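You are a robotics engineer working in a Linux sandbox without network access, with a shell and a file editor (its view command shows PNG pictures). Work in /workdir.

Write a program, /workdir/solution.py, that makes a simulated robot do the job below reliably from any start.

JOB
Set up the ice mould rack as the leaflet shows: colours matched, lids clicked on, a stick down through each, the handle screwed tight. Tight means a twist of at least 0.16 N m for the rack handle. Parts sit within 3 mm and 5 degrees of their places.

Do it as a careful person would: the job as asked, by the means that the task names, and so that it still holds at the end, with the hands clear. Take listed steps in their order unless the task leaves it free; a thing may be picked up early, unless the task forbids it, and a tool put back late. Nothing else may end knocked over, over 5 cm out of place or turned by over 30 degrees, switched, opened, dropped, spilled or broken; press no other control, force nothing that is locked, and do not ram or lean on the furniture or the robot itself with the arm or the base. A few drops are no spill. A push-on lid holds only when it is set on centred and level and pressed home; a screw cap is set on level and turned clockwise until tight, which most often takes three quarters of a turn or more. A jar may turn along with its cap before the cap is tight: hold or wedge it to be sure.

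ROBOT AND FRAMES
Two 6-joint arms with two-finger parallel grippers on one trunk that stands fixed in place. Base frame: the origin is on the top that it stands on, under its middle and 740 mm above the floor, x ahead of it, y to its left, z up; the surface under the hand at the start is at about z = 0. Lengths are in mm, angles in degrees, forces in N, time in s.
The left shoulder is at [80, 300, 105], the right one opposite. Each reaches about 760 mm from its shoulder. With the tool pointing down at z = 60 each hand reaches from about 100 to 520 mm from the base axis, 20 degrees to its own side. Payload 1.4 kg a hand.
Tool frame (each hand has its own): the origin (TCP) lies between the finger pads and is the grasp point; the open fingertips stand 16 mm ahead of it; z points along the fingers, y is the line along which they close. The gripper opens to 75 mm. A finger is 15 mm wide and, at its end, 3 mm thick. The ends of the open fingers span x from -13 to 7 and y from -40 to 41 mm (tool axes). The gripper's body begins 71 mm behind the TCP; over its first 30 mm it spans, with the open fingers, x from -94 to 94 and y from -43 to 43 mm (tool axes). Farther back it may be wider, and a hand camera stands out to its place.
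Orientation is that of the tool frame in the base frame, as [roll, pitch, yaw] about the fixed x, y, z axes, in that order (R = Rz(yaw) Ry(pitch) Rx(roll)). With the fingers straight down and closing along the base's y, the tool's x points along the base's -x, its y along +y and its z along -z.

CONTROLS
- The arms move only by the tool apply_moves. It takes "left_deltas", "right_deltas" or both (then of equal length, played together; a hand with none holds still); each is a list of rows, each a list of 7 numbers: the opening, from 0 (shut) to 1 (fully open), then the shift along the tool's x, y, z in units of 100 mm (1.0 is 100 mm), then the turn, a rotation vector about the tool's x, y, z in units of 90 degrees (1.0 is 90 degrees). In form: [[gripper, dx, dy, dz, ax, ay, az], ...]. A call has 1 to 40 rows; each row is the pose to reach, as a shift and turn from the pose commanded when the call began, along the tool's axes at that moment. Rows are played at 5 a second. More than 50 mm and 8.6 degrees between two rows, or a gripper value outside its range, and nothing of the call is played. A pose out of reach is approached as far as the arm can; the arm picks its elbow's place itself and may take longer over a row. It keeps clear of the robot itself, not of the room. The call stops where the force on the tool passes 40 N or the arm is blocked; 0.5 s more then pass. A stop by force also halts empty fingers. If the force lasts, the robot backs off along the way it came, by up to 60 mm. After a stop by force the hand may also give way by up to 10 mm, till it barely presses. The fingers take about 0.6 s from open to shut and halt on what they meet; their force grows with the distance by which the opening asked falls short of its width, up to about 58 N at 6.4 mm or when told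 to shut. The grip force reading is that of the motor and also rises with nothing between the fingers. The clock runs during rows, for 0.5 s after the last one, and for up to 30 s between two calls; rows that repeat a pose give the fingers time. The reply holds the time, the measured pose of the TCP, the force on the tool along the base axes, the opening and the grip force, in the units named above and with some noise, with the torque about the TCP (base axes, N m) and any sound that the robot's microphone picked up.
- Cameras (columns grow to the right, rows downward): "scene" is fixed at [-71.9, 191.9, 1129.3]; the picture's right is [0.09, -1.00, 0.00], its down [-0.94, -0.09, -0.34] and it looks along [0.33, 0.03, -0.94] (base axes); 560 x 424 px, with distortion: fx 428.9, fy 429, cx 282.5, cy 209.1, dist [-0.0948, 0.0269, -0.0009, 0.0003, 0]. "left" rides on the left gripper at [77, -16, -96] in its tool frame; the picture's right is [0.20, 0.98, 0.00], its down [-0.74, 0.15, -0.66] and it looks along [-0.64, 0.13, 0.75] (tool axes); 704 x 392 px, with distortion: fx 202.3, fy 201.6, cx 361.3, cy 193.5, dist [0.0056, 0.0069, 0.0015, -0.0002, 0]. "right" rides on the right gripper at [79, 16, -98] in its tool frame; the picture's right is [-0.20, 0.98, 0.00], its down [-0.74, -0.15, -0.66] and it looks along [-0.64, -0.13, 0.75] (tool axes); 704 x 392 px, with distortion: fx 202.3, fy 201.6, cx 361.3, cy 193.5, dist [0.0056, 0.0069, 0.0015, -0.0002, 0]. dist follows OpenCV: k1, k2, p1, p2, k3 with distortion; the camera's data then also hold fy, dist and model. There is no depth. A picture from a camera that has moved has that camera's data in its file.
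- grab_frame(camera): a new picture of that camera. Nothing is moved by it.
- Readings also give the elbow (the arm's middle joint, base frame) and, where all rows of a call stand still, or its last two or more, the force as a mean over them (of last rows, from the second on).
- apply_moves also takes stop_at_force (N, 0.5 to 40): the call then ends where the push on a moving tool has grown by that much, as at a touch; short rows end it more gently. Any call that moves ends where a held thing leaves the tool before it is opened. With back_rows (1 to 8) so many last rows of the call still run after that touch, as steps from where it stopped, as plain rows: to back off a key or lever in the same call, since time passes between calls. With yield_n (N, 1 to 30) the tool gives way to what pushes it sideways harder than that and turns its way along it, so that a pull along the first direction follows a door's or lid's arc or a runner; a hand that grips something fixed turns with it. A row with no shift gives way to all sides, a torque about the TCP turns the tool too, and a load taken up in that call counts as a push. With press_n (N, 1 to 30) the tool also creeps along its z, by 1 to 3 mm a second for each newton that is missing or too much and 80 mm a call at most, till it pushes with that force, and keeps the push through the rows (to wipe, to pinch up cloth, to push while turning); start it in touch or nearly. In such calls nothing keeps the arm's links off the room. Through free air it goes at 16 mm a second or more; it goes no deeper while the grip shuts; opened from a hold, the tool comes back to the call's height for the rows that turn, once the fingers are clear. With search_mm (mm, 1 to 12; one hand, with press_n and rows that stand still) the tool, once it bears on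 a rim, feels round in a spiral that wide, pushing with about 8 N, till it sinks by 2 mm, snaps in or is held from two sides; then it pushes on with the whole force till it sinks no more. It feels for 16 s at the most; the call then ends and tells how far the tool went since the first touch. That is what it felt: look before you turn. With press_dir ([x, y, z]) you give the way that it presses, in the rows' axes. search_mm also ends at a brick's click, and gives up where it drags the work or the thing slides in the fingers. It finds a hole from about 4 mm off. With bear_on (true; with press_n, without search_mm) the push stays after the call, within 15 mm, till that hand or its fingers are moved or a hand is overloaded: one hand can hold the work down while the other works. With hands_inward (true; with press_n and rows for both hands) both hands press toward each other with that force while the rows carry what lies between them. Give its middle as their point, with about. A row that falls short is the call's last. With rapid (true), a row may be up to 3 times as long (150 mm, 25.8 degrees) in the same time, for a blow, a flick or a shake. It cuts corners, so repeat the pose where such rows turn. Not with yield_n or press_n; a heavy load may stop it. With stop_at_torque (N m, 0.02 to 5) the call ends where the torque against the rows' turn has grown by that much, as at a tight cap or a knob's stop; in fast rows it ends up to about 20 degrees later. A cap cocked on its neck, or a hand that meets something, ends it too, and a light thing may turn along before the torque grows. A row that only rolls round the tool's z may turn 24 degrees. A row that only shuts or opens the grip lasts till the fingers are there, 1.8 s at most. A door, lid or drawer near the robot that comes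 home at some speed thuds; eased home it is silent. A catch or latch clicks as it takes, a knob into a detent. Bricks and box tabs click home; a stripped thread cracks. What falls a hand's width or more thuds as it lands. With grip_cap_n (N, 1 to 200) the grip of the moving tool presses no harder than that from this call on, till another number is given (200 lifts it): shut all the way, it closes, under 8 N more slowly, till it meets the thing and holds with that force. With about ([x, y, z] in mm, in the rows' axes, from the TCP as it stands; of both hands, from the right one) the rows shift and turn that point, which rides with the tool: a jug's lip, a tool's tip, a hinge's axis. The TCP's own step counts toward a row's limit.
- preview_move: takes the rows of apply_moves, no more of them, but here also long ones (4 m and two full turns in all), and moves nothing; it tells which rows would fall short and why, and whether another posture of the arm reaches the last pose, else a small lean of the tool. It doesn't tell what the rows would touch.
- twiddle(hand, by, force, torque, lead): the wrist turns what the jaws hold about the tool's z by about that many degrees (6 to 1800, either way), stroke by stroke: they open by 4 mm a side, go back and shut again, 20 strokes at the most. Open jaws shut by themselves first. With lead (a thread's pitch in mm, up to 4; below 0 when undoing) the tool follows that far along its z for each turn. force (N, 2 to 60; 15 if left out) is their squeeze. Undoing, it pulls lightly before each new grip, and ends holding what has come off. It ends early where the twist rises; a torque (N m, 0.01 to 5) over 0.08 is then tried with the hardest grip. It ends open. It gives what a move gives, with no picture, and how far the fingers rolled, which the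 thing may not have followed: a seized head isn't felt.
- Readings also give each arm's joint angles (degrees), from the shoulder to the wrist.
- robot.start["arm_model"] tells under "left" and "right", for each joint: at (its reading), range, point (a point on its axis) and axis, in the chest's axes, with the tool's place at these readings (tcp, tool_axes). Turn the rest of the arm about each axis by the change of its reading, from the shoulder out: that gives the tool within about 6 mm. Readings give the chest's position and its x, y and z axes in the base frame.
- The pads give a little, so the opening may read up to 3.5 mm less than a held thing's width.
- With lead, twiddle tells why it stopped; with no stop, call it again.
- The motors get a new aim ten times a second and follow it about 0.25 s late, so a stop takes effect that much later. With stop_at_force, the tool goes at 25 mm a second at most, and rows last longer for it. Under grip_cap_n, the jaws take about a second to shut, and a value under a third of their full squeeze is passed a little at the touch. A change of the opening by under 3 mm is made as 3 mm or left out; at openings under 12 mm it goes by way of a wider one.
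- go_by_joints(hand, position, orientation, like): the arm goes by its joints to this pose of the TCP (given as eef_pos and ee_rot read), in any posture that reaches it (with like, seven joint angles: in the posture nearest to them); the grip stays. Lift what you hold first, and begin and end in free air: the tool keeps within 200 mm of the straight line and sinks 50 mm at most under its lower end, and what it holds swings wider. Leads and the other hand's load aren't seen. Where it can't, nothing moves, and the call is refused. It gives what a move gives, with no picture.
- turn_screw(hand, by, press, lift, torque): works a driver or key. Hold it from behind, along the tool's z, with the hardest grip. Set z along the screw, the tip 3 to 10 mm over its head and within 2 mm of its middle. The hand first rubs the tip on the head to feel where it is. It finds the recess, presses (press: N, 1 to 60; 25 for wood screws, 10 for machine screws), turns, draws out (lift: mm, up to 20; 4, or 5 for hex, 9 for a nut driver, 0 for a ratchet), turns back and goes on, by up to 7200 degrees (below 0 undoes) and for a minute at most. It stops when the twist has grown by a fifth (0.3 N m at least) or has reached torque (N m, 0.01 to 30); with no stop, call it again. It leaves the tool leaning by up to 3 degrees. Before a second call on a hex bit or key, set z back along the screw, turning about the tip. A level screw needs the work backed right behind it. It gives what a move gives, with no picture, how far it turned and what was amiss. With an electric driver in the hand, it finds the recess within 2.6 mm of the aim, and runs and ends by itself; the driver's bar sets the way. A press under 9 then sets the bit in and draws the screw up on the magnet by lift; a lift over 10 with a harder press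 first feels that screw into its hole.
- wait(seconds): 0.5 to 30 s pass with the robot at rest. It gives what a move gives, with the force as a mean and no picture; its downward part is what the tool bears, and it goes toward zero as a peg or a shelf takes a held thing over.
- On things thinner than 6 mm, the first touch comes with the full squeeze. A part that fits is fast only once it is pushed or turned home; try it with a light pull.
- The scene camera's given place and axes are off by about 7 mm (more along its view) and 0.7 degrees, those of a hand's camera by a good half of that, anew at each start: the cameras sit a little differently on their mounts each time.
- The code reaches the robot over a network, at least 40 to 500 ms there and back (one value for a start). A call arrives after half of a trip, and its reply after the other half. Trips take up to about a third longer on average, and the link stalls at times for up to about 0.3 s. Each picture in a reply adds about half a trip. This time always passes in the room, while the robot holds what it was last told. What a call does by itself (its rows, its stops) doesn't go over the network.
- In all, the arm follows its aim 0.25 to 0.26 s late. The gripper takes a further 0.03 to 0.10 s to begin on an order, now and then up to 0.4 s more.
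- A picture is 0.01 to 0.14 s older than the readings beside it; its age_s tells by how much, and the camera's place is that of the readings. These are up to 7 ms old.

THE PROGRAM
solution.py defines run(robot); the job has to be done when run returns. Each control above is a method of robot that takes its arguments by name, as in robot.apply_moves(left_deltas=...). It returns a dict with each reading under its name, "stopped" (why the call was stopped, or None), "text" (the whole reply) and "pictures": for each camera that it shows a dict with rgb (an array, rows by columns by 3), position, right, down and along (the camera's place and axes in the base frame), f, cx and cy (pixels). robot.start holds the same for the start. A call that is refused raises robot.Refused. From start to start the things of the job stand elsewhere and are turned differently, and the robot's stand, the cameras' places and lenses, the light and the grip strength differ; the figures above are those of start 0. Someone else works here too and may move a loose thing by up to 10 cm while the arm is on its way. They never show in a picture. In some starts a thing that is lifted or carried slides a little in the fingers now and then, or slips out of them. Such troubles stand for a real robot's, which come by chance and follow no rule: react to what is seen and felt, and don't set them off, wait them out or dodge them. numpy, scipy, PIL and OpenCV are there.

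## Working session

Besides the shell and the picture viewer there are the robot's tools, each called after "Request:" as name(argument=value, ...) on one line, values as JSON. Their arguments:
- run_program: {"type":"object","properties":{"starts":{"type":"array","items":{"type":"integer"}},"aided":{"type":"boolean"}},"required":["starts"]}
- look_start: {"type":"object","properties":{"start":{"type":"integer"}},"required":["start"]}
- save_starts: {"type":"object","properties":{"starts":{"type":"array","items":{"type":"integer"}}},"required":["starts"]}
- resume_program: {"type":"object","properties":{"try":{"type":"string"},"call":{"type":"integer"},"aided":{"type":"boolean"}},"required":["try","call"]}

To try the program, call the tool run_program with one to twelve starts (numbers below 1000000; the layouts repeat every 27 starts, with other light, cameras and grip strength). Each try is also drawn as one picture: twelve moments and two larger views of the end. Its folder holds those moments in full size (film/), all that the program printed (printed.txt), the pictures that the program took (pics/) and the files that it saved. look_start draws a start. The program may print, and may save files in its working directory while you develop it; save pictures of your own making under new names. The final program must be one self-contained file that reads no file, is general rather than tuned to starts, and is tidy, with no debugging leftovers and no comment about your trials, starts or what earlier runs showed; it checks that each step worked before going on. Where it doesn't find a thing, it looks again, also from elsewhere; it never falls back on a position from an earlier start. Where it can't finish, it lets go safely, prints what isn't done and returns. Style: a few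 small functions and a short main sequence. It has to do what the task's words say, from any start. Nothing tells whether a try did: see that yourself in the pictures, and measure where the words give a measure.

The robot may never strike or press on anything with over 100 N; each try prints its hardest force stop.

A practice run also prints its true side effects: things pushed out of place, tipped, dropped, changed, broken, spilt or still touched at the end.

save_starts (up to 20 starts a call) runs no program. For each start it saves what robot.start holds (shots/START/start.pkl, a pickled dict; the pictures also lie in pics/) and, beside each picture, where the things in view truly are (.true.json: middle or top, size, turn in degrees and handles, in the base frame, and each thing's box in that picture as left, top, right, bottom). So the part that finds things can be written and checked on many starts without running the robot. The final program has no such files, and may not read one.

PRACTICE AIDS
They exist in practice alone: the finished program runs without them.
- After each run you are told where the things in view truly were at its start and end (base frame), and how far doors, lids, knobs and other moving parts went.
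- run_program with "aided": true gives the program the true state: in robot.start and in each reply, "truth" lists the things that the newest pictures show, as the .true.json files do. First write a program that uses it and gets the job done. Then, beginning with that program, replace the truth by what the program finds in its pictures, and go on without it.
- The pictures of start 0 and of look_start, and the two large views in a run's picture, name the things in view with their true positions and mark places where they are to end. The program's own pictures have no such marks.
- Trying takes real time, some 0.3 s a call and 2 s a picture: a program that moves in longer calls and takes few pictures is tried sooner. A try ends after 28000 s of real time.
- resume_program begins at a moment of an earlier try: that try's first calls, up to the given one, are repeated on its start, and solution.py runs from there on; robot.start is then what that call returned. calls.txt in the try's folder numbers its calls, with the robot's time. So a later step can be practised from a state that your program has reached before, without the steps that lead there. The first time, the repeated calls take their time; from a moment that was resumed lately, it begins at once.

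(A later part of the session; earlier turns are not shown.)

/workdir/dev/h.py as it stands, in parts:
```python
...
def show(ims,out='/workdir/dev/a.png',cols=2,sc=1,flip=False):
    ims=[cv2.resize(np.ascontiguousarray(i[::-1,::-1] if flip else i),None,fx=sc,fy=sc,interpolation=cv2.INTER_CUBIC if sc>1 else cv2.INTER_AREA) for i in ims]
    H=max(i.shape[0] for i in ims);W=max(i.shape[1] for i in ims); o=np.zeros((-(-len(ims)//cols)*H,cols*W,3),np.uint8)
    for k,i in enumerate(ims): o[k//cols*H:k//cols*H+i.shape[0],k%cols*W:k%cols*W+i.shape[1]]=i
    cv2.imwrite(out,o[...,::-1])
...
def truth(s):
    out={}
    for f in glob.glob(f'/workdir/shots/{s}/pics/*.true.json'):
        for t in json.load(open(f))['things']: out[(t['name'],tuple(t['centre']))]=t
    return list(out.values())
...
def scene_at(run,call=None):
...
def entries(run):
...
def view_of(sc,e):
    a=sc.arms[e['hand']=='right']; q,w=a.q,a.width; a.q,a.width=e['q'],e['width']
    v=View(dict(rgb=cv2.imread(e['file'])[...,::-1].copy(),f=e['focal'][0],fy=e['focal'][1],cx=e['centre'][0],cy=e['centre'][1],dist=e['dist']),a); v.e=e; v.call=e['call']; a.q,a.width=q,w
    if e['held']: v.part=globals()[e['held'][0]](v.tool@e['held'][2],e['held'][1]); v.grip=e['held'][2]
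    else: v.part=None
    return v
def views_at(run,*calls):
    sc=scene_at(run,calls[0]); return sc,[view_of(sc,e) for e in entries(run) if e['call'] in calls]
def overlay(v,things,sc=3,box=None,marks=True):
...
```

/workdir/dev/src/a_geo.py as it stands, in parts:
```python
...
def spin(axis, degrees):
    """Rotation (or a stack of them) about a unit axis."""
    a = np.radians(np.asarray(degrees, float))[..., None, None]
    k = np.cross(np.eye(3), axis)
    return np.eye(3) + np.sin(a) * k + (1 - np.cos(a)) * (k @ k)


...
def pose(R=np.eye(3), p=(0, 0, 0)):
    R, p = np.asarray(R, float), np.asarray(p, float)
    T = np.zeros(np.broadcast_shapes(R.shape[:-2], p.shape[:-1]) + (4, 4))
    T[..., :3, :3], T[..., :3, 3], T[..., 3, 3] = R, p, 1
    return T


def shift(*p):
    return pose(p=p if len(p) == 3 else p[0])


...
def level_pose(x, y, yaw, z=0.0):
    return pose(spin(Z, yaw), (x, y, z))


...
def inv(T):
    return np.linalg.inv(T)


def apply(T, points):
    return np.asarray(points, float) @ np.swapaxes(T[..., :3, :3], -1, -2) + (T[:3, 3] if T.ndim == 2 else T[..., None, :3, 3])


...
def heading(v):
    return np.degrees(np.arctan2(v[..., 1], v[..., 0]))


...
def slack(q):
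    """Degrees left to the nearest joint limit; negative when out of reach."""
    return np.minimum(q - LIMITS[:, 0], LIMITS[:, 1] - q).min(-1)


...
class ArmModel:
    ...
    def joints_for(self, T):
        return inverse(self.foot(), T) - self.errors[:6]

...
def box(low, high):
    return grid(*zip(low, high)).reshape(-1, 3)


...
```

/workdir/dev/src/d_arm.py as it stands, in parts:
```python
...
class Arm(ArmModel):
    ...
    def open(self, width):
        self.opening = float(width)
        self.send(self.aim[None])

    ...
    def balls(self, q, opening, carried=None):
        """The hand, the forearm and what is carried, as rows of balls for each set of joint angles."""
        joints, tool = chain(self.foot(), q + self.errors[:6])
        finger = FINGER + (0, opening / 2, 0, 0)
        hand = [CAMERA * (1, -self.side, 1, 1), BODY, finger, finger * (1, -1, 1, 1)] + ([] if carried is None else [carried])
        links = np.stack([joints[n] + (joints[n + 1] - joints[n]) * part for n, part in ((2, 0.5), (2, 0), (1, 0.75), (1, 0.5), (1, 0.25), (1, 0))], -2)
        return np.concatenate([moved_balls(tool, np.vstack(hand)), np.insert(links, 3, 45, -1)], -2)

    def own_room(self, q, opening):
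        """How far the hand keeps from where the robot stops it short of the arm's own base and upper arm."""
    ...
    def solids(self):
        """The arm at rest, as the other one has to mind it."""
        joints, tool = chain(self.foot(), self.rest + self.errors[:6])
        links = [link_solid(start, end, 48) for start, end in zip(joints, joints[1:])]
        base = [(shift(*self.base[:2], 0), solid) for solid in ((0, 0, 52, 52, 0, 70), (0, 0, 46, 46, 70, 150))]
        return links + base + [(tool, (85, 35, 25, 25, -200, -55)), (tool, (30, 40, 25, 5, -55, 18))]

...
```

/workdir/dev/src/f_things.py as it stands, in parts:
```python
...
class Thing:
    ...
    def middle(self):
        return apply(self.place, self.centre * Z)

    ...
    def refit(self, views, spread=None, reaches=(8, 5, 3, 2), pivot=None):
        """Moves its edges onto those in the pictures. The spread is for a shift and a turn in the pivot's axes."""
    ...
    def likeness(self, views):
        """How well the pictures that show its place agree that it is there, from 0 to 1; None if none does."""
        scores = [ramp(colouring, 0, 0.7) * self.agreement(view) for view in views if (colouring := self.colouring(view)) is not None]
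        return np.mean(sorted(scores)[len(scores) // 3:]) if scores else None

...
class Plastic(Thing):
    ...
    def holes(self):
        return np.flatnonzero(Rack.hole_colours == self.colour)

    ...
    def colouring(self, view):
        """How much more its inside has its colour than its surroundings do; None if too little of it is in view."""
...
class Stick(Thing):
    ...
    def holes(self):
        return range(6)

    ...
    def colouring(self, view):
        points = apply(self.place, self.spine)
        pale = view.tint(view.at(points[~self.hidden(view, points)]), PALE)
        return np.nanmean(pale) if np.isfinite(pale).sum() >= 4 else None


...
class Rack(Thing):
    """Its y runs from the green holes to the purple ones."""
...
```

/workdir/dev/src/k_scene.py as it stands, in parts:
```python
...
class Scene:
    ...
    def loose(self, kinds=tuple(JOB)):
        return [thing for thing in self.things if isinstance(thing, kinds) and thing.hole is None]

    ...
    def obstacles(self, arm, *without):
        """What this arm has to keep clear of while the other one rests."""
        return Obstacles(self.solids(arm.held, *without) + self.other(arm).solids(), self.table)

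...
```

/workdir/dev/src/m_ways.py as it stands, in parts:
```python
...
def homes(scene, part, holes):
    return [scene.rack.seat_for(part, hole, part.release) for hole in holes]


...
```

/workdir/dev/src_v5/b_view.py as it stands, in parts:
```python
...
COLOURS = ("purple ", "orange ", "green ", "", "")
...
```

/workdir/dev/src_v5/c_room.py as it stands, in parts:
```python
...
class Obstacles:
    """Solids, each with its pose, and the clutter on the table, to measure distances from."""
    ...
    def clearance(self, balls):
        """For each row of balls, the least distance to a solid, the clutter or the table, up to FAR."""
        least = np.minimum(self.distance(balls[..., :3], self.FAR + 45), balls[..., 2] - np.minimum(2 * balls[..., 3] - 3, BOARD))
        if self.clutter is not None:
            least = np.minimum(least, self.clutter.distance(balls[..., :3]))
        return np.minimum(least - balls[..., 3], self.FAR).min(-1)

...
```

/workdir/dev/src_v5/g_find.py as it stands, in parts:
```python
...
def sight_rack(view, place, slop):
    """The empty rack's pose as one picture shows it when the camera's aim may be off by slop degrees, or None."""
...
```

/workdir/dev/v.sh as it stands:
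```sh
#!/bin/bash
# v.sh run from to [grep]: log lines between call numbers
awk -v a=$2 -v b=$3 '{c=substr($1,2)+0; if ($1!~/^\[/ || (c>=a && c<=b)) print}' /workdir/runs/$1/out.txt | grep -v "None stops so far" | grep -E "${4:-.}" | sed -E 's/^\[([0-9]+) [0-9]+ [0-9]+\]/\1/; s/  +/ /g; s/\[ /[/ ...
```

```bash
cd /workdir/dev; cat src/h_table.py; cat > t56.py <<'E'
from h import *
for run,c in (('030_start124',410),('030_start130',440),('030_start123',404)):
    sc=scene_at(run,c); part=sc.loose(Stick)[0]; arm=sc.arms[0]; print(run,arm.errors[:6],[(str(t),t.middle.round()) for t in sc.loose((Mould,Lid,Handle))])
    for hole in (0,1):
        place=homes(sc,part,[hole])[0]
        for gi in (12,16,20,24,28):
            g=part.grasps[gi]; T=pose(p=np.outer((0,.5,1),37*Z))[:,None]@place@g.tools; q=arm.joints_for(T)
            ob=sc.obstacles(arm,part); ob2=Obstacles(sc.solids(part)); 
            print(hole,gi,'slack',slack(q).min(0).round(),'own',arm.own_room(q,24).min(0).round()-5,'obst',ob.clearance(arm.balls(q,24)).min(0).round(),'noclutter',ob2.clearance(arm.balls(q,24)).min(0).round(),q[2,slack(q).min(0).argmax()].round())
E
python3 t56.py
```

```text
class Table:
    """A map of the table: where its wood is bare, where boards lie, and how high the rest is."""

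    CELL, CORNER, SIZE, LEVELS = 10, np.array([-150, -850, 4]), (90, 175), 8

    def __init__(self, views):
        self.points = self.CORNER + self.CELL * grid(*map(range, (*self.SIZE, self.LEVELS)))
        wood, seen = np.zeros((2, *self.points.shape[:-1]))
        pale = np.zeros(self.SIZE)
        for view in views:
            near = np.linalg.norm(self.points[:, :, 0] - view.eye, axis=-1) < 600
            rgb = view.at(self.points[near])
            woody = view.woodiness(rgb)
            wood[near] += woody > 0.5
            seen[near] += np.isfinite(woody)
            pale[near] += view.tint(rgb[:, 0], PALE) > 0.5
        self.seen = seen[..., 0] > 0
        self.taken = np.cumprod((wood < 2) & (wood < 0.3 * seen), -1) > 0
        self.bare = self.seen & ~self.taken[..., 0]
        self.board = ndimage.median_filter(pale > 0.5 * wood[..., 0], 3)
        self.field = None

    def share_bare(self, points):
        cells = (points - self.CORNER)[..., :2] / self.CELL
        return ndimage.map_coordinates(np.float32(self.bare), np.moveaxis(cells, -1, 0), order=1).mean(-1)

    def flat(self, points):
        """Whether the table is bare and of one height under these points."""
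        cells = tuple(np.round((points - self.CORNER)[:, :2] / self.CELL).astype(int).T)
        return self.bare[cells].all() and len(set(self.board[cells])) == 1

    def leaflet(self, views, rack):
        """The leaflet as a solid. It is white at its sides, and leans back from a straight foot that faces the rack from behind it."""
        front, behind = (grid(depths, range(-165, 166, 15), [0]).reshape(-1, 3) for depths in ((-25, -8), (8, 25, 45)))
        feet = pose(spin(Z, np.arange(-20, 21, 2))[:, None], rack[:3, 3] + grid(range(110, 380, 5), range(-160, 161, 20), [0]).reshape(-1, 3))
        score = self.share_bare(apply(feet, front)) - self.share_bare(apply(feet, behind))
        sheet = feet[np.unravel_index(score.argmax(), score.shape)] @ pose(spin(Y, 13))
        across = np.arange(-350, 351, 5)
        grey = np.concatenate([greyness(view.at(apply(sheet, grid([0], across, (20, 45, 70))[0]))) for view in views], 1)
        grey = np.nansum(grey, 1) / (np.isfinite(grey).sum(1) + 1)
        middle = max(range(-110, 111, 5), key=lambda middle: grey @ np.interp(abs(across - middle), [170, 190, 205, 215, 240], [0.2, 1, 1, -1, 0]))
        return sheet @ shift(8, middle, 0), (8, 213, 0, 0, 0, 330)

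    def forget(self, known):
        """Leaves out of the clutter what stands at or near these obstacles."""
        self.taken[known.distance(self.points[:, :, 1], 40) < 32] = False
        clutter = self.taken & self.taken[..., 1:2]
        self.field = (ndimage.distance_transform_edt(~np.pad(clutter, ((0, 0), (0, 0), (0, 9)))) - 0.5) * self.CELL

    def distance(self, points):
        """How far each point is from the clutter."""
        cells = np.clip(np.round((points - self.CORNER) / self.CELL), 0, np.array(self.field.shape) - 1).astype(int)
        return self.field[cells[..., 0], cells[..., 1], cells[..., 2]]

    def spots(self, known, radius):
        """Flat bare spots this wide that are clear of the known obstacles, the roomiest first and well apart."""
        room = np.maximum(*(ndimage.distance_transform_edt(self.bare & (self.board == board)) for board in (True, False))) * self.CELL
        room = np.minimum(room, known.distance(self.points[:, :, 1], 90) - 15)
        chosen = []
        for cell in sorted(map(tuple, np.argwhere(room > radius)), key=lambda cell: -room[cell]):
            spot = np.r_[self.points[cell][0, :2], BOARD * self.board[cell]]
            if all(np.linalg.norm(spot - other) > 55 for other in chosen):
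                chosen.append(spot)
        return chosen
030_start124 [ 0.   -0.07 -0.71 -4.   -1.88  1.39] [('handle', array([141., 584.,  20.])), ('orange lid', array([259.,  38.,  19.])), ('purple mould', array([397., 703.,  29.])), ('purple mould', array([ 633., -106.,   25.])), ('purple lid', array([453., 739.,   8.]))]
0 12 slack [-3. -7.] own [177. 176.] obst [14. 14.] noclutter [14. 14.] [ -6.  11.  86.  91.  32. -99.]
0 16 slack [-1. -3.] own [180. 180.] obst [14. 14.] noclutter [14. 14.] [ -0.  10.  86.  89.  22. -92.]
0 20 slack [-0. -1.] own [180. 181.] obst [14. 14.] noclutter [14. 14.] [  5.  10.  86.  88.  12. -86.]
0 24 slack [0. 0.] own [180. 181.] obst [14. 14.] noclutter [14. 14.] [-5. 10. 87. 88.  2. 83.]
0 28 slack [-1.  0.] own [177. 180.] obst [14. 14.] noclutter [14. 14.] [-10.  11.  88.  88.  12.  78.]
1 12 slack [-4. -8.] own [108. 106.] obst [14. 14.] noclutter [14. 14.] [  -8.   -8.  106.   92.   31. -102.]
1 16 slack [-1. -4.] own [108. 105.] obst [14. 14.] noclutter [14. 14.] [ -1. -10. 106.  89.  22. -92.]
1 20 slack [ 0. -1.] own [107. 106.] obst [14. 14.] noclutter [14. 14.] [  8. -10. 106.  88.  12. -84.]
1 24 slack [0. 0.] own [108. 109.] obst [14. 14.] noclutter [14. 14.] [ 15.  -9. 106.  88.   2. -77.]
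1 28 slack [-1.  0.] own [109. 110.] obst [14. 14.] noclutter [14. 14.] [-14.  -8. 108.  88.  12.  74.]
030_start130 [ 0.   -0.29 -0.1   0.75  0.04  2.34] [('green lid', array([ 110., -102.,   16.])), ('handle', array([503., 541.,  15.])), ('purple mould', array([ 625., -112.,   31.])), ('purple mould', array([354., 642.,  27.])), ('purple mould', array([ 630., -165.,   25.])), ('orange mould', array([191., 812.,  25.]))]
0 12 slack [-1.  0.] own [167. 166.] obst [14. 14.] noclutter [14. 14.] [  7.   3.  94.  88. -30.  98.]
0 16 slack [3. 3.] own [169. 168.] obst [14. 14.] noclutter [14. 14.] [  0.   1.  95.  85. -20.  91.]
0 20 slack [5. 5.] own [170. 168.] obst [14. 14.] noclutter [14. 14.] [ -6.   1.  95.  83. -10.  84.]
0 24 slack [5. 5.] own [169. 167.] obst [14. 14.] noclutter [14. 14.] [  6.   1.  96.  83.  -0. -84.]
0 28 slack [5. 5.] own [168. 166.] obst [14. 14.] noclutter [14. 14.] [ 12.   3.  96.  83. -10. -78.]
1 12 slack [-5. -5.] own [90. 86.] obst [14. 14.] noclutter [14. 14.] [ 11. -16. 111.  93. -29. 104.]
1 16 slack [-1. -1.] own [90. 86.] obst [14. 14.] noclutter [14. 14.] [  2. -18. 111.  89. -20.  92.]
1 20 slack [1. 2.] own [90. 86.] obst [14. 14.] noclutter [14. 14.] [ -8. -19. 111.  86. -10.  82.]
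1 24 slack [2. 2.] own [90. 87.] obst [14. 14.] noclutter [14. 14.] [-18. -18. 112.  86.  -0.  73.]
1 28 slack [2. 2.] own [90. 87.] obst [14. 14.] noclutter [14. 14.] [ 18. -16. 113.  86.  -9. -71.]
030_start123 [-0.    0.27 -0.19 -1.41 -0.52 -2.32] [('handle', array([448., 366.,  19.])), ('purple mould', array([356., 697.,  25.])), ('orange mould', array([ 634., -113.,   24.])), ('purple mould', array([633., -64.,  26.])), ('orange mould', array([-90., 292.,  23.]))]
0 12 slack [ 2. -4.] own [167. 168.] obst [14. 14.] noclutter [14. 14.] [ -5.   3.  94.  86.  30. -93.]
0 16 slack [ 4. -0.] own [168. 170.] obst [14. 14.] noclutter [14. 14.] [  1.   2.  94.  84.  21. -86.]
0 20 slack [4. 3.] own [169. 171.] obst [14. 14.] noclutter [14. 14.] [  7.   3.  94.  84.  10. -80.]
0 24 slack [4. 4.] own [168. 171.] obst [14. 14.] noclutter [14. 14.] [-4.  2. 95. 84.  1. 88.]
0 28 slack [3. 5.] own [167. 171.] obst [14. 14.] noclutter [14. 14.] [-10.   4.  96.  83.  10.  82.]
1 12 slack [-2. -8.] own [86. 92.] obst [14. 14.] noclutter [14. 14.] [ -7. -16. 112.  90.  30. -96.]
1 16 slack [ 1. -3.] own [88. 92.] obst [14. 14.] noclutter [14. 14.] [  2. -18. 111.  87.  21. -86.]
1 20 slack [ 2. -0.] own [88. 92.] obst [14. 14.] noclutter [14. 14.] [ 11. -17. 111.  86.  10. -76.]
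1 24 slack [2. 2.] own [88. 90.] obst [14. 14.] noclutter [14. 14.] [ 20. -15. 110.  86.   1. -68.]
1 28 slack [1. 2.] own [89. 88.] obst [14. 14.] noclutter [14. 14.] [-15. -16. 113.  86.  10.  78.]
```

```bash
cd /workdir/runs; grep -h -c "" /dev/null; for d in 026_* 030_*; do n=$(grep -c "LOST" $d/out.txt); t=$(grep -c "left the tool" $d/out.txt); m=$(grep -cE "has been moved|seemed to be gone" $d/out.txt); echo "$d lost=$n left=$t moved=$m $(grep -E 'LOST' $d/out.txt | sed -E 's/\[([0-9]+) [0-9]+ [0-9]+\]/\1/; s/  +/ /g' | tr '\n' ';')"; done; echo; cat 030_*/out.txt | grep TROUBLE | sed -E 's/.*TROUBLE //; s/(purple|orange|green) //; s/row [0-9]+/row/' | cut -c1-70 | sort | uniq -c | sort -rn
```

```text
0
026_start108 lost=0 left=0 moved=0 
026_start109 lost=0 left=0 moved=0 
026_start110 lost=0 left=0 moved=1 
026_start111 lost=0 left=0 moved=1 
026_start112 lost=0 left=0 moved=0 
026_start113 lost=0 left=0 moved=0 
026_start114 lost=0 left=0 moved=0 
026_start115 lost=0 left=0 moved=0 
026_start116 lost=0 left=0 moved=0 
026_start117 lost=0 left=0 moved=0 
026_start118 lost=1 left=3 moved=1 326 LOST orange lid [241.9 482. 99.3];
026_start119 lost=2 left=4 moved=1 349 LOST green lid [263.8 411.5 165.5];405 LOST green lid [241. 446.1 161.7];
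030_start120 lost=0 left=0 moved=1 
030_start121 lost=1 left=2 moved=0 90 LOST green mould [255.2 420.1 142.1];
030_start122 lost=0 left=2 moved=1 
030_start123 lost=0 left=0 moved=0 
030_start124 lost=0 left=0 moved=0 
030_start125 lost=0 left=0 moved=0 
030_start126 lost=0 left=0 moved=0 
030_start127 lost=0 left=0 moved=0 
030_start128 lost=0 left=0 moved=1 
030_start129 lost=1 left=1 moved=0 579 LOST stick [228.4 176.5 166.1];
030_start130 lost=0 left=0 moved=0 
030_start131 lost=1 left=2 moved=0 578 LOST handle [185.8 -35.9 162.9];

     20 the stick did not go in
      9 the stick is not where it was
      9 the rack is not where it was
      6 the arm did not get there
      5 the lid is not where it was
      4 there is no place to look from
      3 the handle seemed to be gone
      3 the handle did not go in
      3 stopped in row (left hand): the held thing left the tool; the commande
      2 the mould is not where it was
      2 the lid was not caught
      1 the mould did not go in
      1 the lid did not go in
      1 the handle is not where it was
      1 the handle cannot be put anywhere with this grip
      1 the arm fell short
      1 stopped in row (right hand): the force on the tool passed its limit at
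```

```bash
cd /workdir/dev; echo == 120; W=150 ./v.sh 030_start120 0 9999 | awk '/PLACED.*lid/{n++} n>=4' | head -50; echo == 125;  W=150 ./v.sh 030_start125 388 492 | head -40
```

```text
== 120
357 PLACED purple lid 0 [-1.9 -0.1 0.4 0.5 -0.5 0. ] 0.85 mould [338, 212, 41] y-99 t0 | lid [338, 212, 81] y-90 t0
357 choose green lid [431.4 29.8 8.2] 5.89 left 18 None
359 hover green lid [-1. -1.4 -0.8 1.1 -0.5 -0.7] 0
359 TROUBLE the green lid is not where it was
359 choose orange lid [441.7 -71.6 8.9] 8.38 right 17 None
362 check orange lid [443.1 -72.6 8.6] 10.68 0
369 relocated orange mould [50 776 20] t86 0.34 | orange mould [637 -159 18] t76 0.33 | orange lid [442 -75 13] t13 0.95
369 choose orange lid [441.8 -74.6 13.2] 12.88 right 2 3
371 check orange lid [442.8 -74.6 12.2] 11.27 0.76
371 choose orange lid [443.7 -74.6 11. ] 10.05 right 2 3
373 hover orange lid [1.6 -2.3 -2. -1.4 0.8 -2.4] 0.45
376 shut 18.70 11.50 [4.8 1.1 1.2 0.1 0.9 -0.1] [1.8 1.4 3.3]
378 TROUBLE the orange lid was not caught
378 choose orange lid [442.2 -72.2 9.3] 8.82 right 17 None
380 check orange lid [445.3 -74.1 11.5] 10.72 0
387 relocated orange mould [50 776 20] t86 0.34 | orange mould [637 -159 18] t76 0.33 | orange lid [445 -75 12] t11 0.89
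387 choose orange lid [444.9 -74.7 12.4] 11.22 right 2 3
389 check orange lid [446.1 -75.1 11.9] 10.62 0.76
389 choose orange lid [446. -75. 12.2] 10.71 right 17 None
391 hover orange lid [0.3 1.3 -0.7 -1. 1.9 3. ] 0
391 TROUBLE the orange lid is not where it was
391 choose orange lid [444.8 -73.9 11.8] 10.58 right 17 None
393 check orange lid [441.2 -73.2 16.3] 11.99 0
400 relocated orange mould [50 776 20] t86 0.34 | orange mould [637 -159 18] t76 0.33 | orange lid [445 -75 11] t11 0.87
400 choose orange lid [445.3 -74.6 11.3] 10.90 right 2 3
402 check orange lid [446.4 -75.4 11.3] 10.07 0.65
402 choose orange lid [447. -75.5 9.5] 8.11 right 17 None
404 hover orange lid [3.1 0.9 -0.2 -0.9 -0.6 -0.7] 0
404 TROUBLE the orange lid is not where it was
404 choose orange lid [443.9 -75.4 9.8] 8.28 right 17 None
406 check orange lid [444.2 -73.3 11.2] 9.31 0.65
406 gone handle [439.2 105.8 13. ] 0.07
413 relocated handle [437 109 15] t86 0.65
413 TROUBLE the handle seemed to be gone
413 choose orange lid [445. -73.1 10.8] 9.87 right 2 3
415 hover orange lid [-1. 0.7 -1.1 -0.3 0.4 4.6] 0.29
418 shut 20.00 11.50 [2.6 -0. 1. -0.1 0.7 0.4] [1.3 0.8 2.7]
420 TROUBLE the orange lid was not caught
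420 choose orange lid [445.5 -74.1 9.6] 9.42 right 2 3
422 check orange lid [443.8 -73.6 12.4] 9.62 0
429 relocated orange mould [50 776 20] t86 0.34 | orange mould [637 -159 18] t76 0.33 | orange lid [445 -76 11] t10 0.84
429 choose orange lid [445.2 -75.5 11.3] 10.18 right 2 3
431 check orange lid [446.2 -75.6 11.1] 9.73 0.68
431 choose orange lid [446.1 -75.5 10.5] 9.22 right 17 None
433 hover orange lid [1. 0.4 -0.2 0.3 -1.9 -2.5] 0
433 TROUBLE the orange lid is not where it was
433 choose orange lid [445.3 -75.4 10.4] 10.93 right 17 None
435 check orange lid [445.5 -76. 13.2] 12.08 0
442 relocated orange mould [50 776 20] t86 0.34 | orange mould [637 -159 18] t76 0.33 | orange lid [445 -76 12] t11 0.83
442 choose orange lid [445.2 -75.9 12.3] 10.66 right 2 3
== 125
388 PLACED purple lid 0 [-1. -1.1 0.7 0.4 -0.6 0. ] 0.90 mould [346, 322, 41] y39 t0 | lid [346, 322, 81] y-87 t0
388 choose green lid [518.2 -6.8 6. ] 0.59 right 1 5
391 check green lid [516.6 -1.1 4.8] 0.08 0.99
391 no way green lid [516.8 -0.9 4.3]
435 swept green lid [520 -6 4] t1 0.80 | purple lid [457 743 4] t12 0.37
435 choose green lid [520.5 -6. 4.2] 1.24 right 1 5
437 check green lid [516. -1.4 5.4] 0.57 0.99
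437 no way green lid [516.2 -1.1 4.7]
481 swept green lid [521 -7 4] t2 0.76 | purple lid [455 742 5] t12 0.34
481 choose green lid [521.2 -6.7 4.3] 1.75 right 1 5
484 check green lid [516.3 -1.3 5.2] 0.28 0.99
484 choose green lid [516.4 -1.1 4.8] 0.14 right 1 5
486 hover green lid [-4.8 -0.4 -3.6 0.9 0.9 1.5] 0.85
487 >> apply_moves stopped in row 2 (right hand): the force on the tool passed its limit at 40 N (the readings are from after the stop); the commanded
487 TROUBLE stopped in row 2 (right hand): the force on the tool passed its limit at 40 N (the readings are from after the stop); the commanded pose i
487 choose green lid [511.9 -2.2 1.2] 1.22 right 1 5
489 check green lid [514.7 -0.6 4.2] 0.74 0.86
489 choose green lid [514.7 -0.7 4.4] 0.72 right 1 5
491 hover green lid [-0.2 -1. 1.5 0.6 1.3 0.7] 0.89
```

```bash
cd /workdir/dev; cat > t54.py <<'E'
from h import *
ims=[]
for run,c,mid in (('030_start120',359,(431,30,8)),('030_start120',362,(443,-73,10)),('030_start120',371,(443,-73,10)),('030_start120',373,(443,-73,10)),('030_start125',484,(516,-1,8)),('030_start125',486,(516,-1,8))):
    sc,V=views_at(run,c); v=V[0]
    H=[t for t in sc.loose(Lid) if np.linalg.norm(t.middle-mid)<30]
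    for t in H: t.others=Obstacles(sc.solids(t))
    ims.append(overlay(v,H,1,marks=False))
show(ims,cols=2,sc=1)
E
python3 t54.py; W=150 ./v.sh 030_start120 0 360 "green lid|gone|relocated" | head -30
```

```text
78 green lid [429 28 10] t1 0.98 | green lid [127 -108 10] t1 0.97 | purple lid [322 -118 16] t3 0.94 | orange lid [232 -180 16] t0 0.92 | orange moul
211 choose green lid [127.4 -108.1 10.4] 0.87 left 8 4
213 check green lid [127.3 -107.2 12.4] 3.78 0.78
213 choose green lid [127.5 -107. 11.3] 6.33 left 8 4
215 hover green lid [-1.1 1.4 1.7 2.1 -3.2 -2.5] 0.76
222 deliver green lid 4 [-46.5 22.5 83.7 66.9 -1.9 43.6]
238 PLACED green lid 4 [-0.2 0.9 2. 0.3 0.1 0. ] 0.85 mould [336, 61, 41] y167 t0
306 relocated orange mould [50 776 20] t86 0.34 | orange mould [637 -159 18] t76 0.33 | orange lid [442 -75 13] t13 0.82
310 choose green lid [428.5 27.5 9.8] 1.20 left 6 5
313 check green lid [432.3 29.8 9.2] 1.26 1.00
357 choose green lid [431.4 29.8 8.2] 5.89 left 18 None
359 hover green lid [-1. -1.4 -0.8 1.1 -0.5 -0.7] 0
359 TROUBLE the green lid is not where it was
```

View /workdir/dev/a.png

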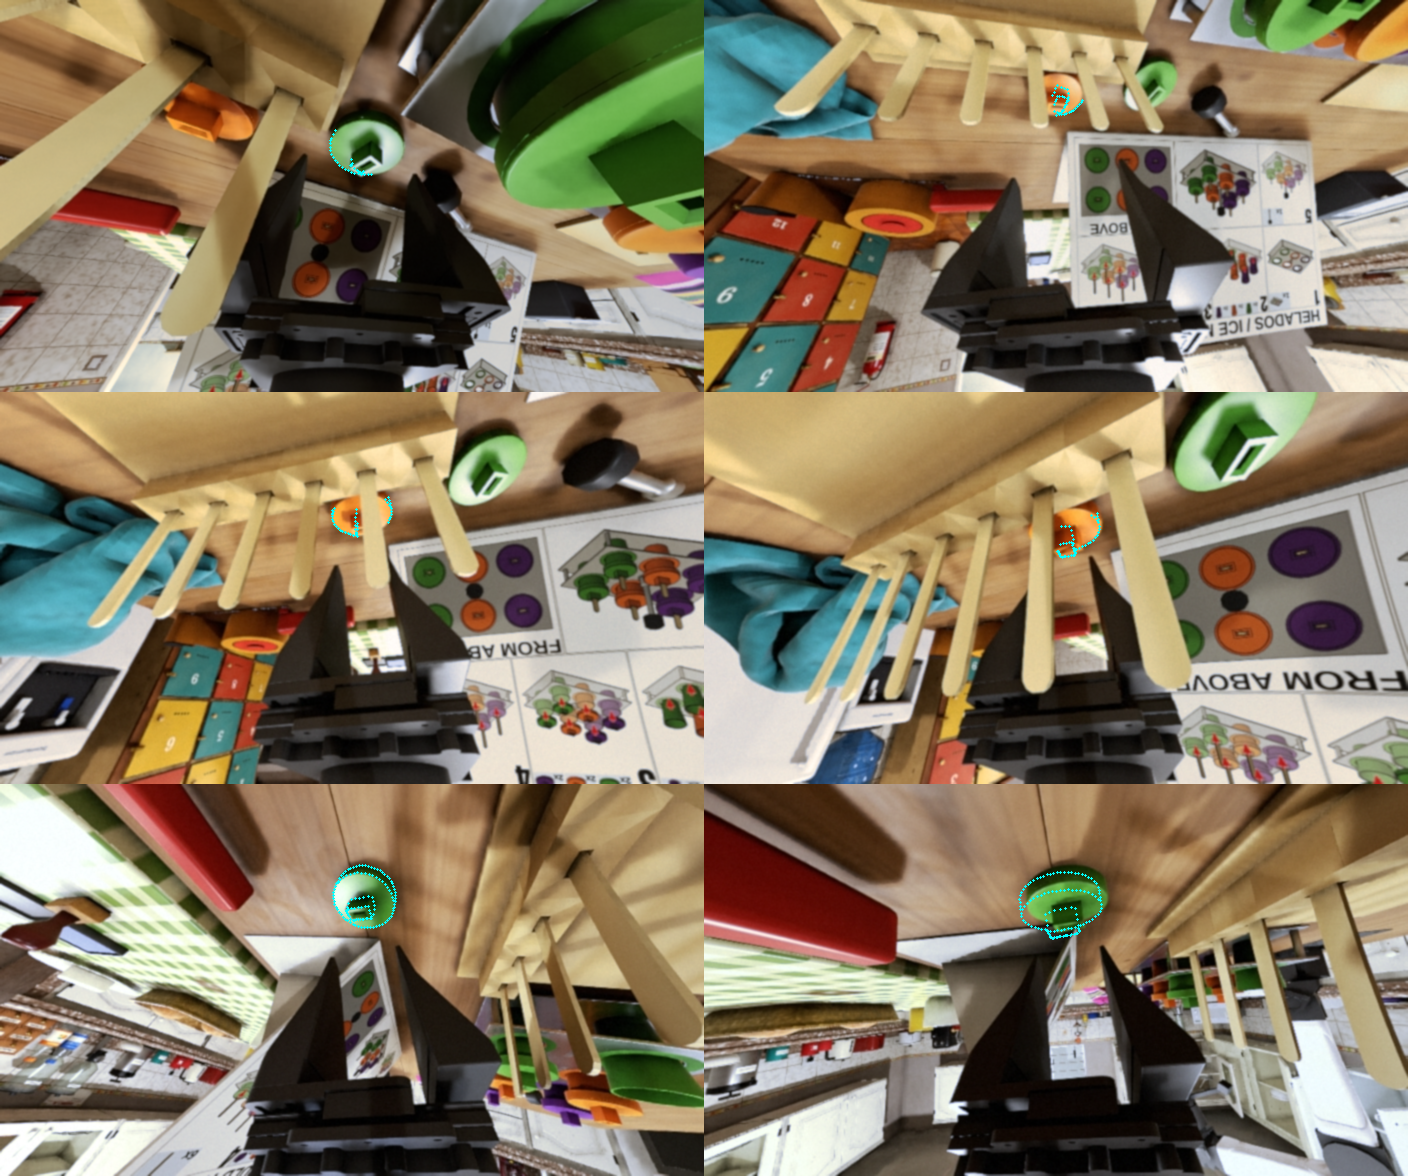

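```bash
cd /workdir/dev; W=140 ./v.sh 030_start128 498 520;  W=140 ./v.sh 030_start128 617 790 | grep -v "in hand\|^... rack" | head -70
```

```text
498 PLACED stick 4
498 choose stick [393. -107. 65.] 0.00 right 13 5
500 TROUBLE the arm did not get there
500 choose stick [397.1 1.4 67.5] 0.76 left 20 3
503 check stick [398. -0.6 67.5] 0.85 0.72
503 choose stick [398. -0.6 67.5] 0.85 left 20 3
505 TROUBLE the arm did not get there
505 choose stick [393. -107. 65.] 0.00 right 13 5
509 check stick [395.2 -105.4 65. ] 0.14 0.42
516 relocated stick [357 -114 65] t0 1.00 | stick [368 -10 65] t0 1.00
516 choose stick [367.7 -9.7 65. ] 0.00 left 20 3
520 check stick [369.5 -5.2 65. ] 0.02 0.20
617 PLACED stick 5
617 choose handle [459.1 535.3 19.4] 87.67 left 3 None
620 check handle [462.7 534.2 13.4] 85.51 0.60
620 choose handle [460.8 533.7 15.9] 84.84 left 2 6
622 hover handle [0.8 0.1 -0.1 -0.4 -0.4 0. ] 0.57
630 shut 30.30 31 [0.5 -0.5 3.7 0.1 0.3 -0.3] [-2.3 -1.2 -0.4]
631 swing -85.27 [130. -30. 0.] 16.00 [-78.8 -22. 154.1 -22.7 0.3 -3.4] 1.03
635 touch down handle [130. -30. 0.] [6.5 0.7 -1. 0.1 1.7 0. ] [-0.3 1.5 4.5]
636 stands [130.9 -36.5 5.3] [-0.5 1.4 1.9]
638 swung [1.3 -2.9 -4.6] [-0.3 1.3 1.1] 30.60
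640 found -14.30 [1.4 0. 6.6] [27.3 0. 108.4] 0.57
642 deliver handle 6 [-12.3 -15.6 108.4 71.4 -0.9 -2.7]
644 truly [275. 249.3 178.1] rack [275, 250, 31] y-92 t0
652 lowered [4.2 -1. 14.8] [9. -1.4 11.2] [2. 0. 10.5]
653 pushed [8.8 -1.3 11.3] [1.2 0.1 6.8]
654 on stud [2.1 -3.9 66. ] 1.88
662 lowered [2.6 -0.5 14.3] [3.9 -0.3 13.1] [0.9 0.8 11.4]
663 pushed [0. 1.4 13.4] [1.1 0. 4.2]
664 on stud [-6. -2.5 68.8] 3.03
672 lowered [-3.9 0.7 14.3] [10.3 -2.2 11.1] [1.8 1. 12.1]
673 pushed [15.4 -3.6 11.2] [0.5 0.2 6.8]
674 on stud [-0.4 -3.8 67.5] 6.34
675 TROUBLE the handle did not go in
676 recover 30.60 30.60
679 deliver handle 6 [-13. -23.4 115.1 64.5 0. -3.4]
681 truly [274.2 251.2 179.4] rack [275, 250, 31] y-92 t0
689 lowered [3. -0.8 15.2] [16.6 -3.8 13.3] [-0.5 -0.2 10.7]
690 pushed [16.3 -3.3 13.4] [1.8 -0.7 8.7]
691 on stud [6.5 -4.1 66.9] 2.35
699 lowered [8.5 -1.5 16.1] [16.8 -4.5 14.1] [1.9 0.9 12.4]
700 pushed [13.2 -3.6 14.5] [2.9 -0.1 8.2]
701 on stud [-3. -4.1 69.3] 6.70
709 lowered [3. -1.5 15.1] [14.3 -3.7 12. ] [2.2 -0.5 12.3]
710 pushed [14.7 -4.6 13.2] [3.1 -0.8 8.3]
711 on stud [-4. -7.5 69. ] 8.95
712 TROUBLE the handle did not go in
713 recover 30.60 30.60
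714 >> apply_moves None left hand out of reach, approached as far as the arm can: row 7 (row 7: joint 4 at its end (1 is at the shoulder); s
714 TROUBLE the arm fell short
715 recover 30.60 30.60
717 deliver handle 6 [-15. -38.9 127.9 52. 2.1 -4.1]
719 truly [275.6 249.4 175.1] rack [275, 250, 31] y-92 t0
723 lowered [0.6 0.8 14.1] [2.1 -0.5 -0.3] [0.7 0.4 2.1]
724 pushed [-4.5 2.6 -7.9] [2.1 0. 0.6]
725 on stud [-10.6 2.8 45.5] 5.07
730 lowered [0. -0.2 13.8] [-0.1 0.2 -0.5] [0.4 0.3 0.7]
731 pushed [-12.2 4. -7.8] [1.1 1. 1.2]
732 on stud [-19. 2.1 45.4] 5.34
740 lowered [-2.3 1.5 12.6] [-4.3 0.8 -0. ] [-0.9 0.5 3.1]
741 pushed [-10.7 2.7 -8.6] [1.9 0.4 3.4]
742 on stud [-10.7 -1.4 44.1] 2.64
743 TROUBLE the handle did not go in
744 recover 30.60 30.60
744 swing -42.91 [125.8 678.8 0.2] 3.25 [82.7 -3.1 119.1 19.9 -2.5 -0.5] 0.09
748 touch down handle [125.8 678.8 0.2] [1.2 2.4 -0.7 -0.6 0.6 1.2] [0.2 -0.6 2.7]
749 stands [131.3 680.4 0.9] [0.2 0.1 3.9]
751 swung [3.6 -4.3 -3. ] [-0.8 -1.5 2.8] 30.60
753 found -0.30 [2.2 0.1 6. ] [2.7 0.1 111. ] 0.71
753 TROUBLE the handle cannot be put anywhere with this grip
754 recover 30.60 30.60
754 swing 0.13 [89. 520.2 0. ] 0.57 [82.7 -0.3 108.6 70.5 0.2 0.7] 0.02
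758 touch down handle [89. 520.2 0. ] [0.3 3.9 -2.8 -1.3 0.1 0.5] [-0.2 0.1 2.2]
759 stands [95.4 519.4 -2.7] [-1.2 -0.3 2.2]
761 swung [3.5 -7. -1.9] [-0.2 -0.5 4.9] 30.60
763 found -19.20 [1.4 0.1 3.5] [36. 0.1 102.6] 0.81
765 deliver handle 6 [-12.4 -21.6 113.8 65.6 -0.6 -2.9]
767 truly [279.3 248.9 184.9] rack [275, 250, 31] y-92 t0
772 lowered [0.9 -0.5 14.7] [0.9 -0.6 4.7] [-1.1 1.2 6. ]
773 pushed [0.2 0.7 4.4] [0.4 -0.5 7.1]
774 on stud [5.7 -0.8 58.9] 4.30
```

```bash
cd /workdir/dev; python3 -c "
import cv2,glob
import numpy as np
ims=[]
for s in (128,125,129,122):
    im=cv2.imread(f'/workdir/runs/030_start{s}/film.png'); ims.append(im[600:,:640])
cv2.imwrite('a.png',np.vstack([np.hstack(ims[:2]),np.hstack(ims[2:])]))"
```

```text
(no output)
```

View /workdir/dev/a.png

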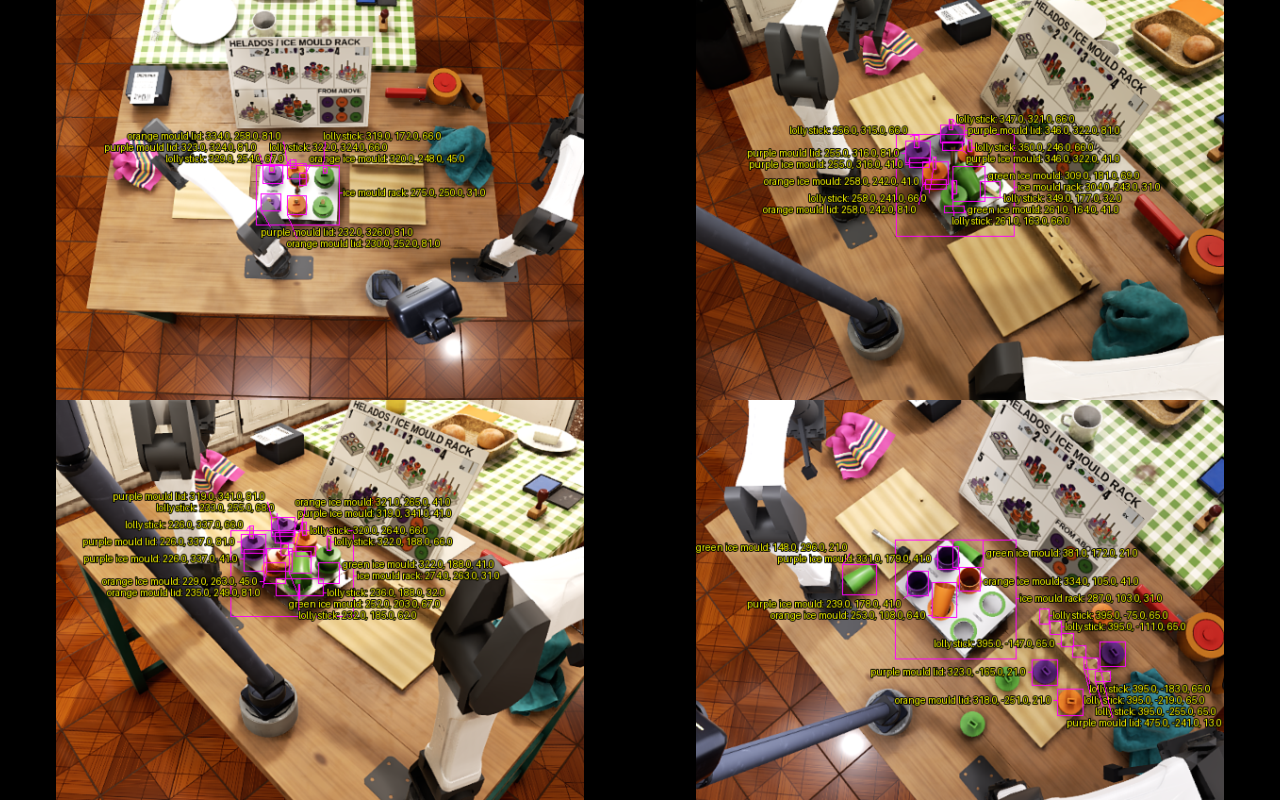

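```bash
cd /workdir/dev; ls ../shots | tr '\n' ' '; python3 - <<'E'
from h import *
for t in truth(12): print({k:v for k,v in t.items() if k not in('box','handles')})
E
ls ../runs/030_start120/pics | head -8; sed -n 1,94p src/a_geo.py | grep -A1 "^def "| grep -v "^--" | cut -c1-150
```

```text
0 1 10 11 12 13 14 15 16 17 18 19 2 20 21 22 23 24 25 26 27 28 29 3 30 31 32 33 34 35 36 37 38 39 4 5 6 7 8 9 {'name': 'ice mould rack', 'centre': [291.0, 137.0, 31.0], 'size': [236.0, 166.0, 62.0], 'yaw': -91.0, 'tilt': 0, 'foot_top_z': [0.0, 62.0]}
{'name': 'purple ice mould', 'centre': [334.0, 406.0, 43.0], 'size': [49.0, 49.0, 70.0], 'yaw': -92.0, 'tilt': 0, 'foot_top_z': [8.0, 78.0]}
{'name': 'lolly stick', 'centre': [395.0, -25.0, 65.0], 'size': [10.0, 2.0, 114.0], 'yaw': -90.0, 'tilt': 0, 'foot_top_z': [8.0, 122.0]}
{'name': 'purple ice mould', 'centre': [518.0, 464.0, 35.0], 'size': [49.0, 49.0, 70.0], 'yaw': -57.0, 'tilt': 0, 'foot_top_z': [0.0, 70.0]}
{'name': 'lolly stick', 'centre': [395.0, -61.0, 65.0], 'size': [10.0, 2.0, 114.0], 'yaw': -90.0, 'tilt': 0, 'foot_top_z': [8.0, 122.0]}
{'name': 'orange ice mould', 'centre': [415.0, 330.0, 43.0], 'size': [49.0, 49.0, 70.0], 'yaw': 29.0, 'tilt': 0, 'foot_top_z': [8.0, 78.0]}
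{'name': 'lolly stick', 'centre': [395.0, -97.0, 65.0], 'size': [10.0, 2.0, 114.0], 'yaw': -90.0, 'tilt': 0, 'foot_top_z': [8.0, 122.0]}
{'name': 'orange ice mould', 'centre': [142.0, 546.0, 35.0], 'size': [49.0, 49.0, 70.0], 'yaw': -45.0, 'tilt': 0, 'foot_top_z': [0.0, 70.0]}
{'name': 'lolly stick', 'centre': [395.0, -133.0, 65.0], 'size': [10.0, 2.0, 114.0], 'yaw': -90.0, 'tilt': 0, 'foot_top_z': [8.0, 122.0]}
{'name': 'green ice mould', 'centre': [243.0, 337.0, 43.0], 'size': [49.0, 49.0, 70.0], 'yaw': -133.0, 'tilt': 0, 'foot_top_z': [8.0, 78.0]}
{'name': 'lolly stick', 'centre': [395.0, -169.0, 65.0], 'size': [10.0, 2.0, 114.0], 'yaw': -90.0, 'tilt': 0, 'foot_top_z': [8.0, 122.0]}
{'name': 'green ice mould', 'centre': [147.0, 44.0, 35.0], 'size': [49.0, 49.0, 70.0], 'yaw': -9.0, 'tilt': 0, 'foot_top_z': [0.0, 70.0]}
{'name': 'lolly stick', 'centre': [395.0, -205.0, 65.0], 'size': [10.0, 2.0, 114.0], 'yaw': -90.0, 'tilt': 0, 'foot_top_z': [8.0, 122.0]}
{'name': 'purple mould lid', 'centre': [489.0, -158.0, 13.0], 'size': [56.0, 56.0, 25.0], 'yaw': -141.0, 'tilt': 0, 'foot_top_z': [0.0, 25.0]}
{'name': 'purple mould lid', 'centre': [323.0, -115.0, 21.0], 'size': [56.0, 56.0, 25.0], 'yaw': -90.0, 'tilt': 0, 'foot_top_z': [8.0, 33.0]}
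{'name': 'orange mould lid', 'centre': [444.0, -72.0, 18.0], 'size': [56.0, 56.0, 25.0], 'yaw': -91.0, 'tilt': 12, 'foot_top_z': [0.0, 36.0]}
000_left.json
000_left.png
000_right.json
000_right.png
000_scene.json
000_scene.png
008_left.json
008_left.png
def unit(v):
    v = np.asarray(v, float)
def spin(axis, degrees):
    """Rotation (or a stack of them) about a unit axis."""
def rot(degrees):
    """Rotation from a rotation vector in degrees."""
def rotvec(R):
    return np.degrees(cv2.Rodrigues(np.ascontiguousarray(R[:3, :3]))[0].ravel())
def pose(R=np.eye(3), p=(0, 0, 0)):
    R, p = np.asarray(R, float), np.asarray(p, float)
def shift(*p):
    return pose(p=p if len(p) == 3 else p[0])
def up(mm):
    return shift(0, 0, mm)
def level_pose(x, y, yaw, z=0.0):
    return pose(spin(Z, yaw), (x, y, z))
def tilt_of(place):
    return np.degrees(np.arccos(np.clip(place[2, 2], -1, 1)))
def inv(T):
    return np.linalg.inv(T)
def apply(T, points):
    return np.asarray(points, float) @ np.swapaxes(T[..., :3, :3], -1, -2) + (T[:3, 3] if T.ndim == 2 else T[..., None, :3, 3])
def nudged(T, x):
    """T shifted by x[:3] and turned by x[3:], both in its own axes."""
def gap(A, B):
    """The step from A to B in A's axes, as nudged takes it."""
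def heading(v):
    return np.degrees(np.arctan2(v[..., 1], v[..., 0]))
def wrap(degrees, period=360):
    return (degrees + period / 2) % period - period / 2
def ramp(value, low, high):
    return np.clip((value - low) / (high - low), 0, 1)
def grid(*ranges):
    return np.stack(np.meshgrid(*ranges, indexing="ij"), -1).astype(float)
def circle(radius, z=0.0, n=48):
```

```bash
cd /workdir/dev; cat > t57.py <<'E'
from h import *
from multiprocessing import Pool
def one(s):
    run=f'030_start{s}'; T=truth(s%27); E=entries(run); out=[]; sc=None; last=None
    rk=[t for t in T if t['name']=='ice mould rack'][0]; rack=level_pose(*rk['centre'][:2],rk['yaw']+90)
    cps=sorted(int(os.path.basename(f)[2:-4]) for f in glob.glob(f'/workdir/runs/{run}/cp*.pkl'))
    for n,e in enumerate(E):
        if e['call']>640: break
        c=max([cps[0]]+[k for k in cps if k<=e['call']])
        if c!=last: sc=scene_at(run,c); last=c
        v=view_of(sc,e); early=e['call']<=cps[0]
        still=np.linalg.norm(sc.rack.place[:2,3]-rack[:2,3])<9
        if early and still and np.linalg.norm(v.eye-sc.rack.middle)<520:
            p=sight_rack(v,sc.rack.place,2)
            if p is not None:
                for k in box((-70,-100,48),(70,100,48))[::2]: out.append((e['hand'],e['call'],'rack',v.q,apply(inv(v.camera)@p,k),apply(rack,k)))
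        for t in sc.things:
            if not isinstance(t,Plastic) or t.tilt>15: continue
            if np.linalg.norm(t.middle-v.eye)>380: continue
            if v.part is not None and t.hole is None and np.linalg.norm(t.middle-v.part.middle)<45: continue
            if t.hole is None:
                m=[u for u in T if ('lid' in u['name'])==isinstance(t,Lid) and COLOURS[t.colour] in u['name'] and u['tilt']<2 and np.hypot(*(np.array(u['centre'][:2])-t.middle[:2]))<14]
                if not m: continue
                true=np.r_[m[0]['centre'][:2],m[0]['foot_top_z'][0]+t.height*(.44 if isinstance(t,Lid) else .8)]
            else:
                if not still or isinstance(t,Mould): continue
                true=apply(rack,np.r_[Rack.holes[t.hole][:2],68.5+11])
            u=_copy.copy(t); u.place=shift(t.place[:3,3])@pose(spin(Z,heading(t.place[:3,0]))); u.oriented=False; u.others=Obstacles(sc.solids(t))
            if (u.colouring(v) or 0)<0.4: continue
            u.refit([v],[12,12,12,.5,.5,.01])
            if (u.likeness([v]) or 0)>0.7: out.append((e['hand'],e['call'],'seat' if t.hole is not None else type(t).__name__,v.q,apply(inv(v.camera)@u.place,u.height*(.44 if isinstance(t,Lid) else .8)*Z),true))
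    sc=scene_at(run,0)
    return s,out,{a.hand:(a.base,a.first,a.given_mount,a.errors) for a in sc.workers},cps[0]
import copy as _copy
with Pool(2) as p: R=p.map(one,range(120,132))
pickle.dump(R,open('obs.pkl','wb'))
for s,o,_,_ in R: print(s,{(h,k):sum(1 for x in o if x[0]==h and x[2]==k) for h in('left','right') for k in('rack','Lid','Mould','seat')}.values())
E
time OMP_NUM_THREADS=1 python3 t57.py
```

```text
120 dict_values([48, 10, 56, 16, 44, 14, 8, 27])
121 dict_values([52, 24, 77, 87, 40, 11, 4, 71])
122 dict_values([48, 4, 24, 0, 44, 68, 0, 0])
123 dict_values([48, 34, 36, 94, 40, 18, 0, 35])
124 dict_values([52, 19, 34, 161, 40, 11, 0, 8])
125 dict_values([56, 28, 42, 97, 40, 12, 0, 24])
126 dict_values([52, 26, 56, 140, 36, 3, 0, 6])
127 dict_values([52, 43, 75, 85, 40, 14, 0, 21])
128 dict_values([52, 40, 73, 104, 36, 11, 1, 13])
129 dict_values([56, 12, 29, 106, 40, 8, 0, 2])
130 dict_values([52, 30, 54, 116, 44, 12, 7, 5])
131 dict_values([56, 18, 58, 149, 40, 10, 2, 5])
real	1m0.059s
user	1m54.536s
sys	0m2.233s
```

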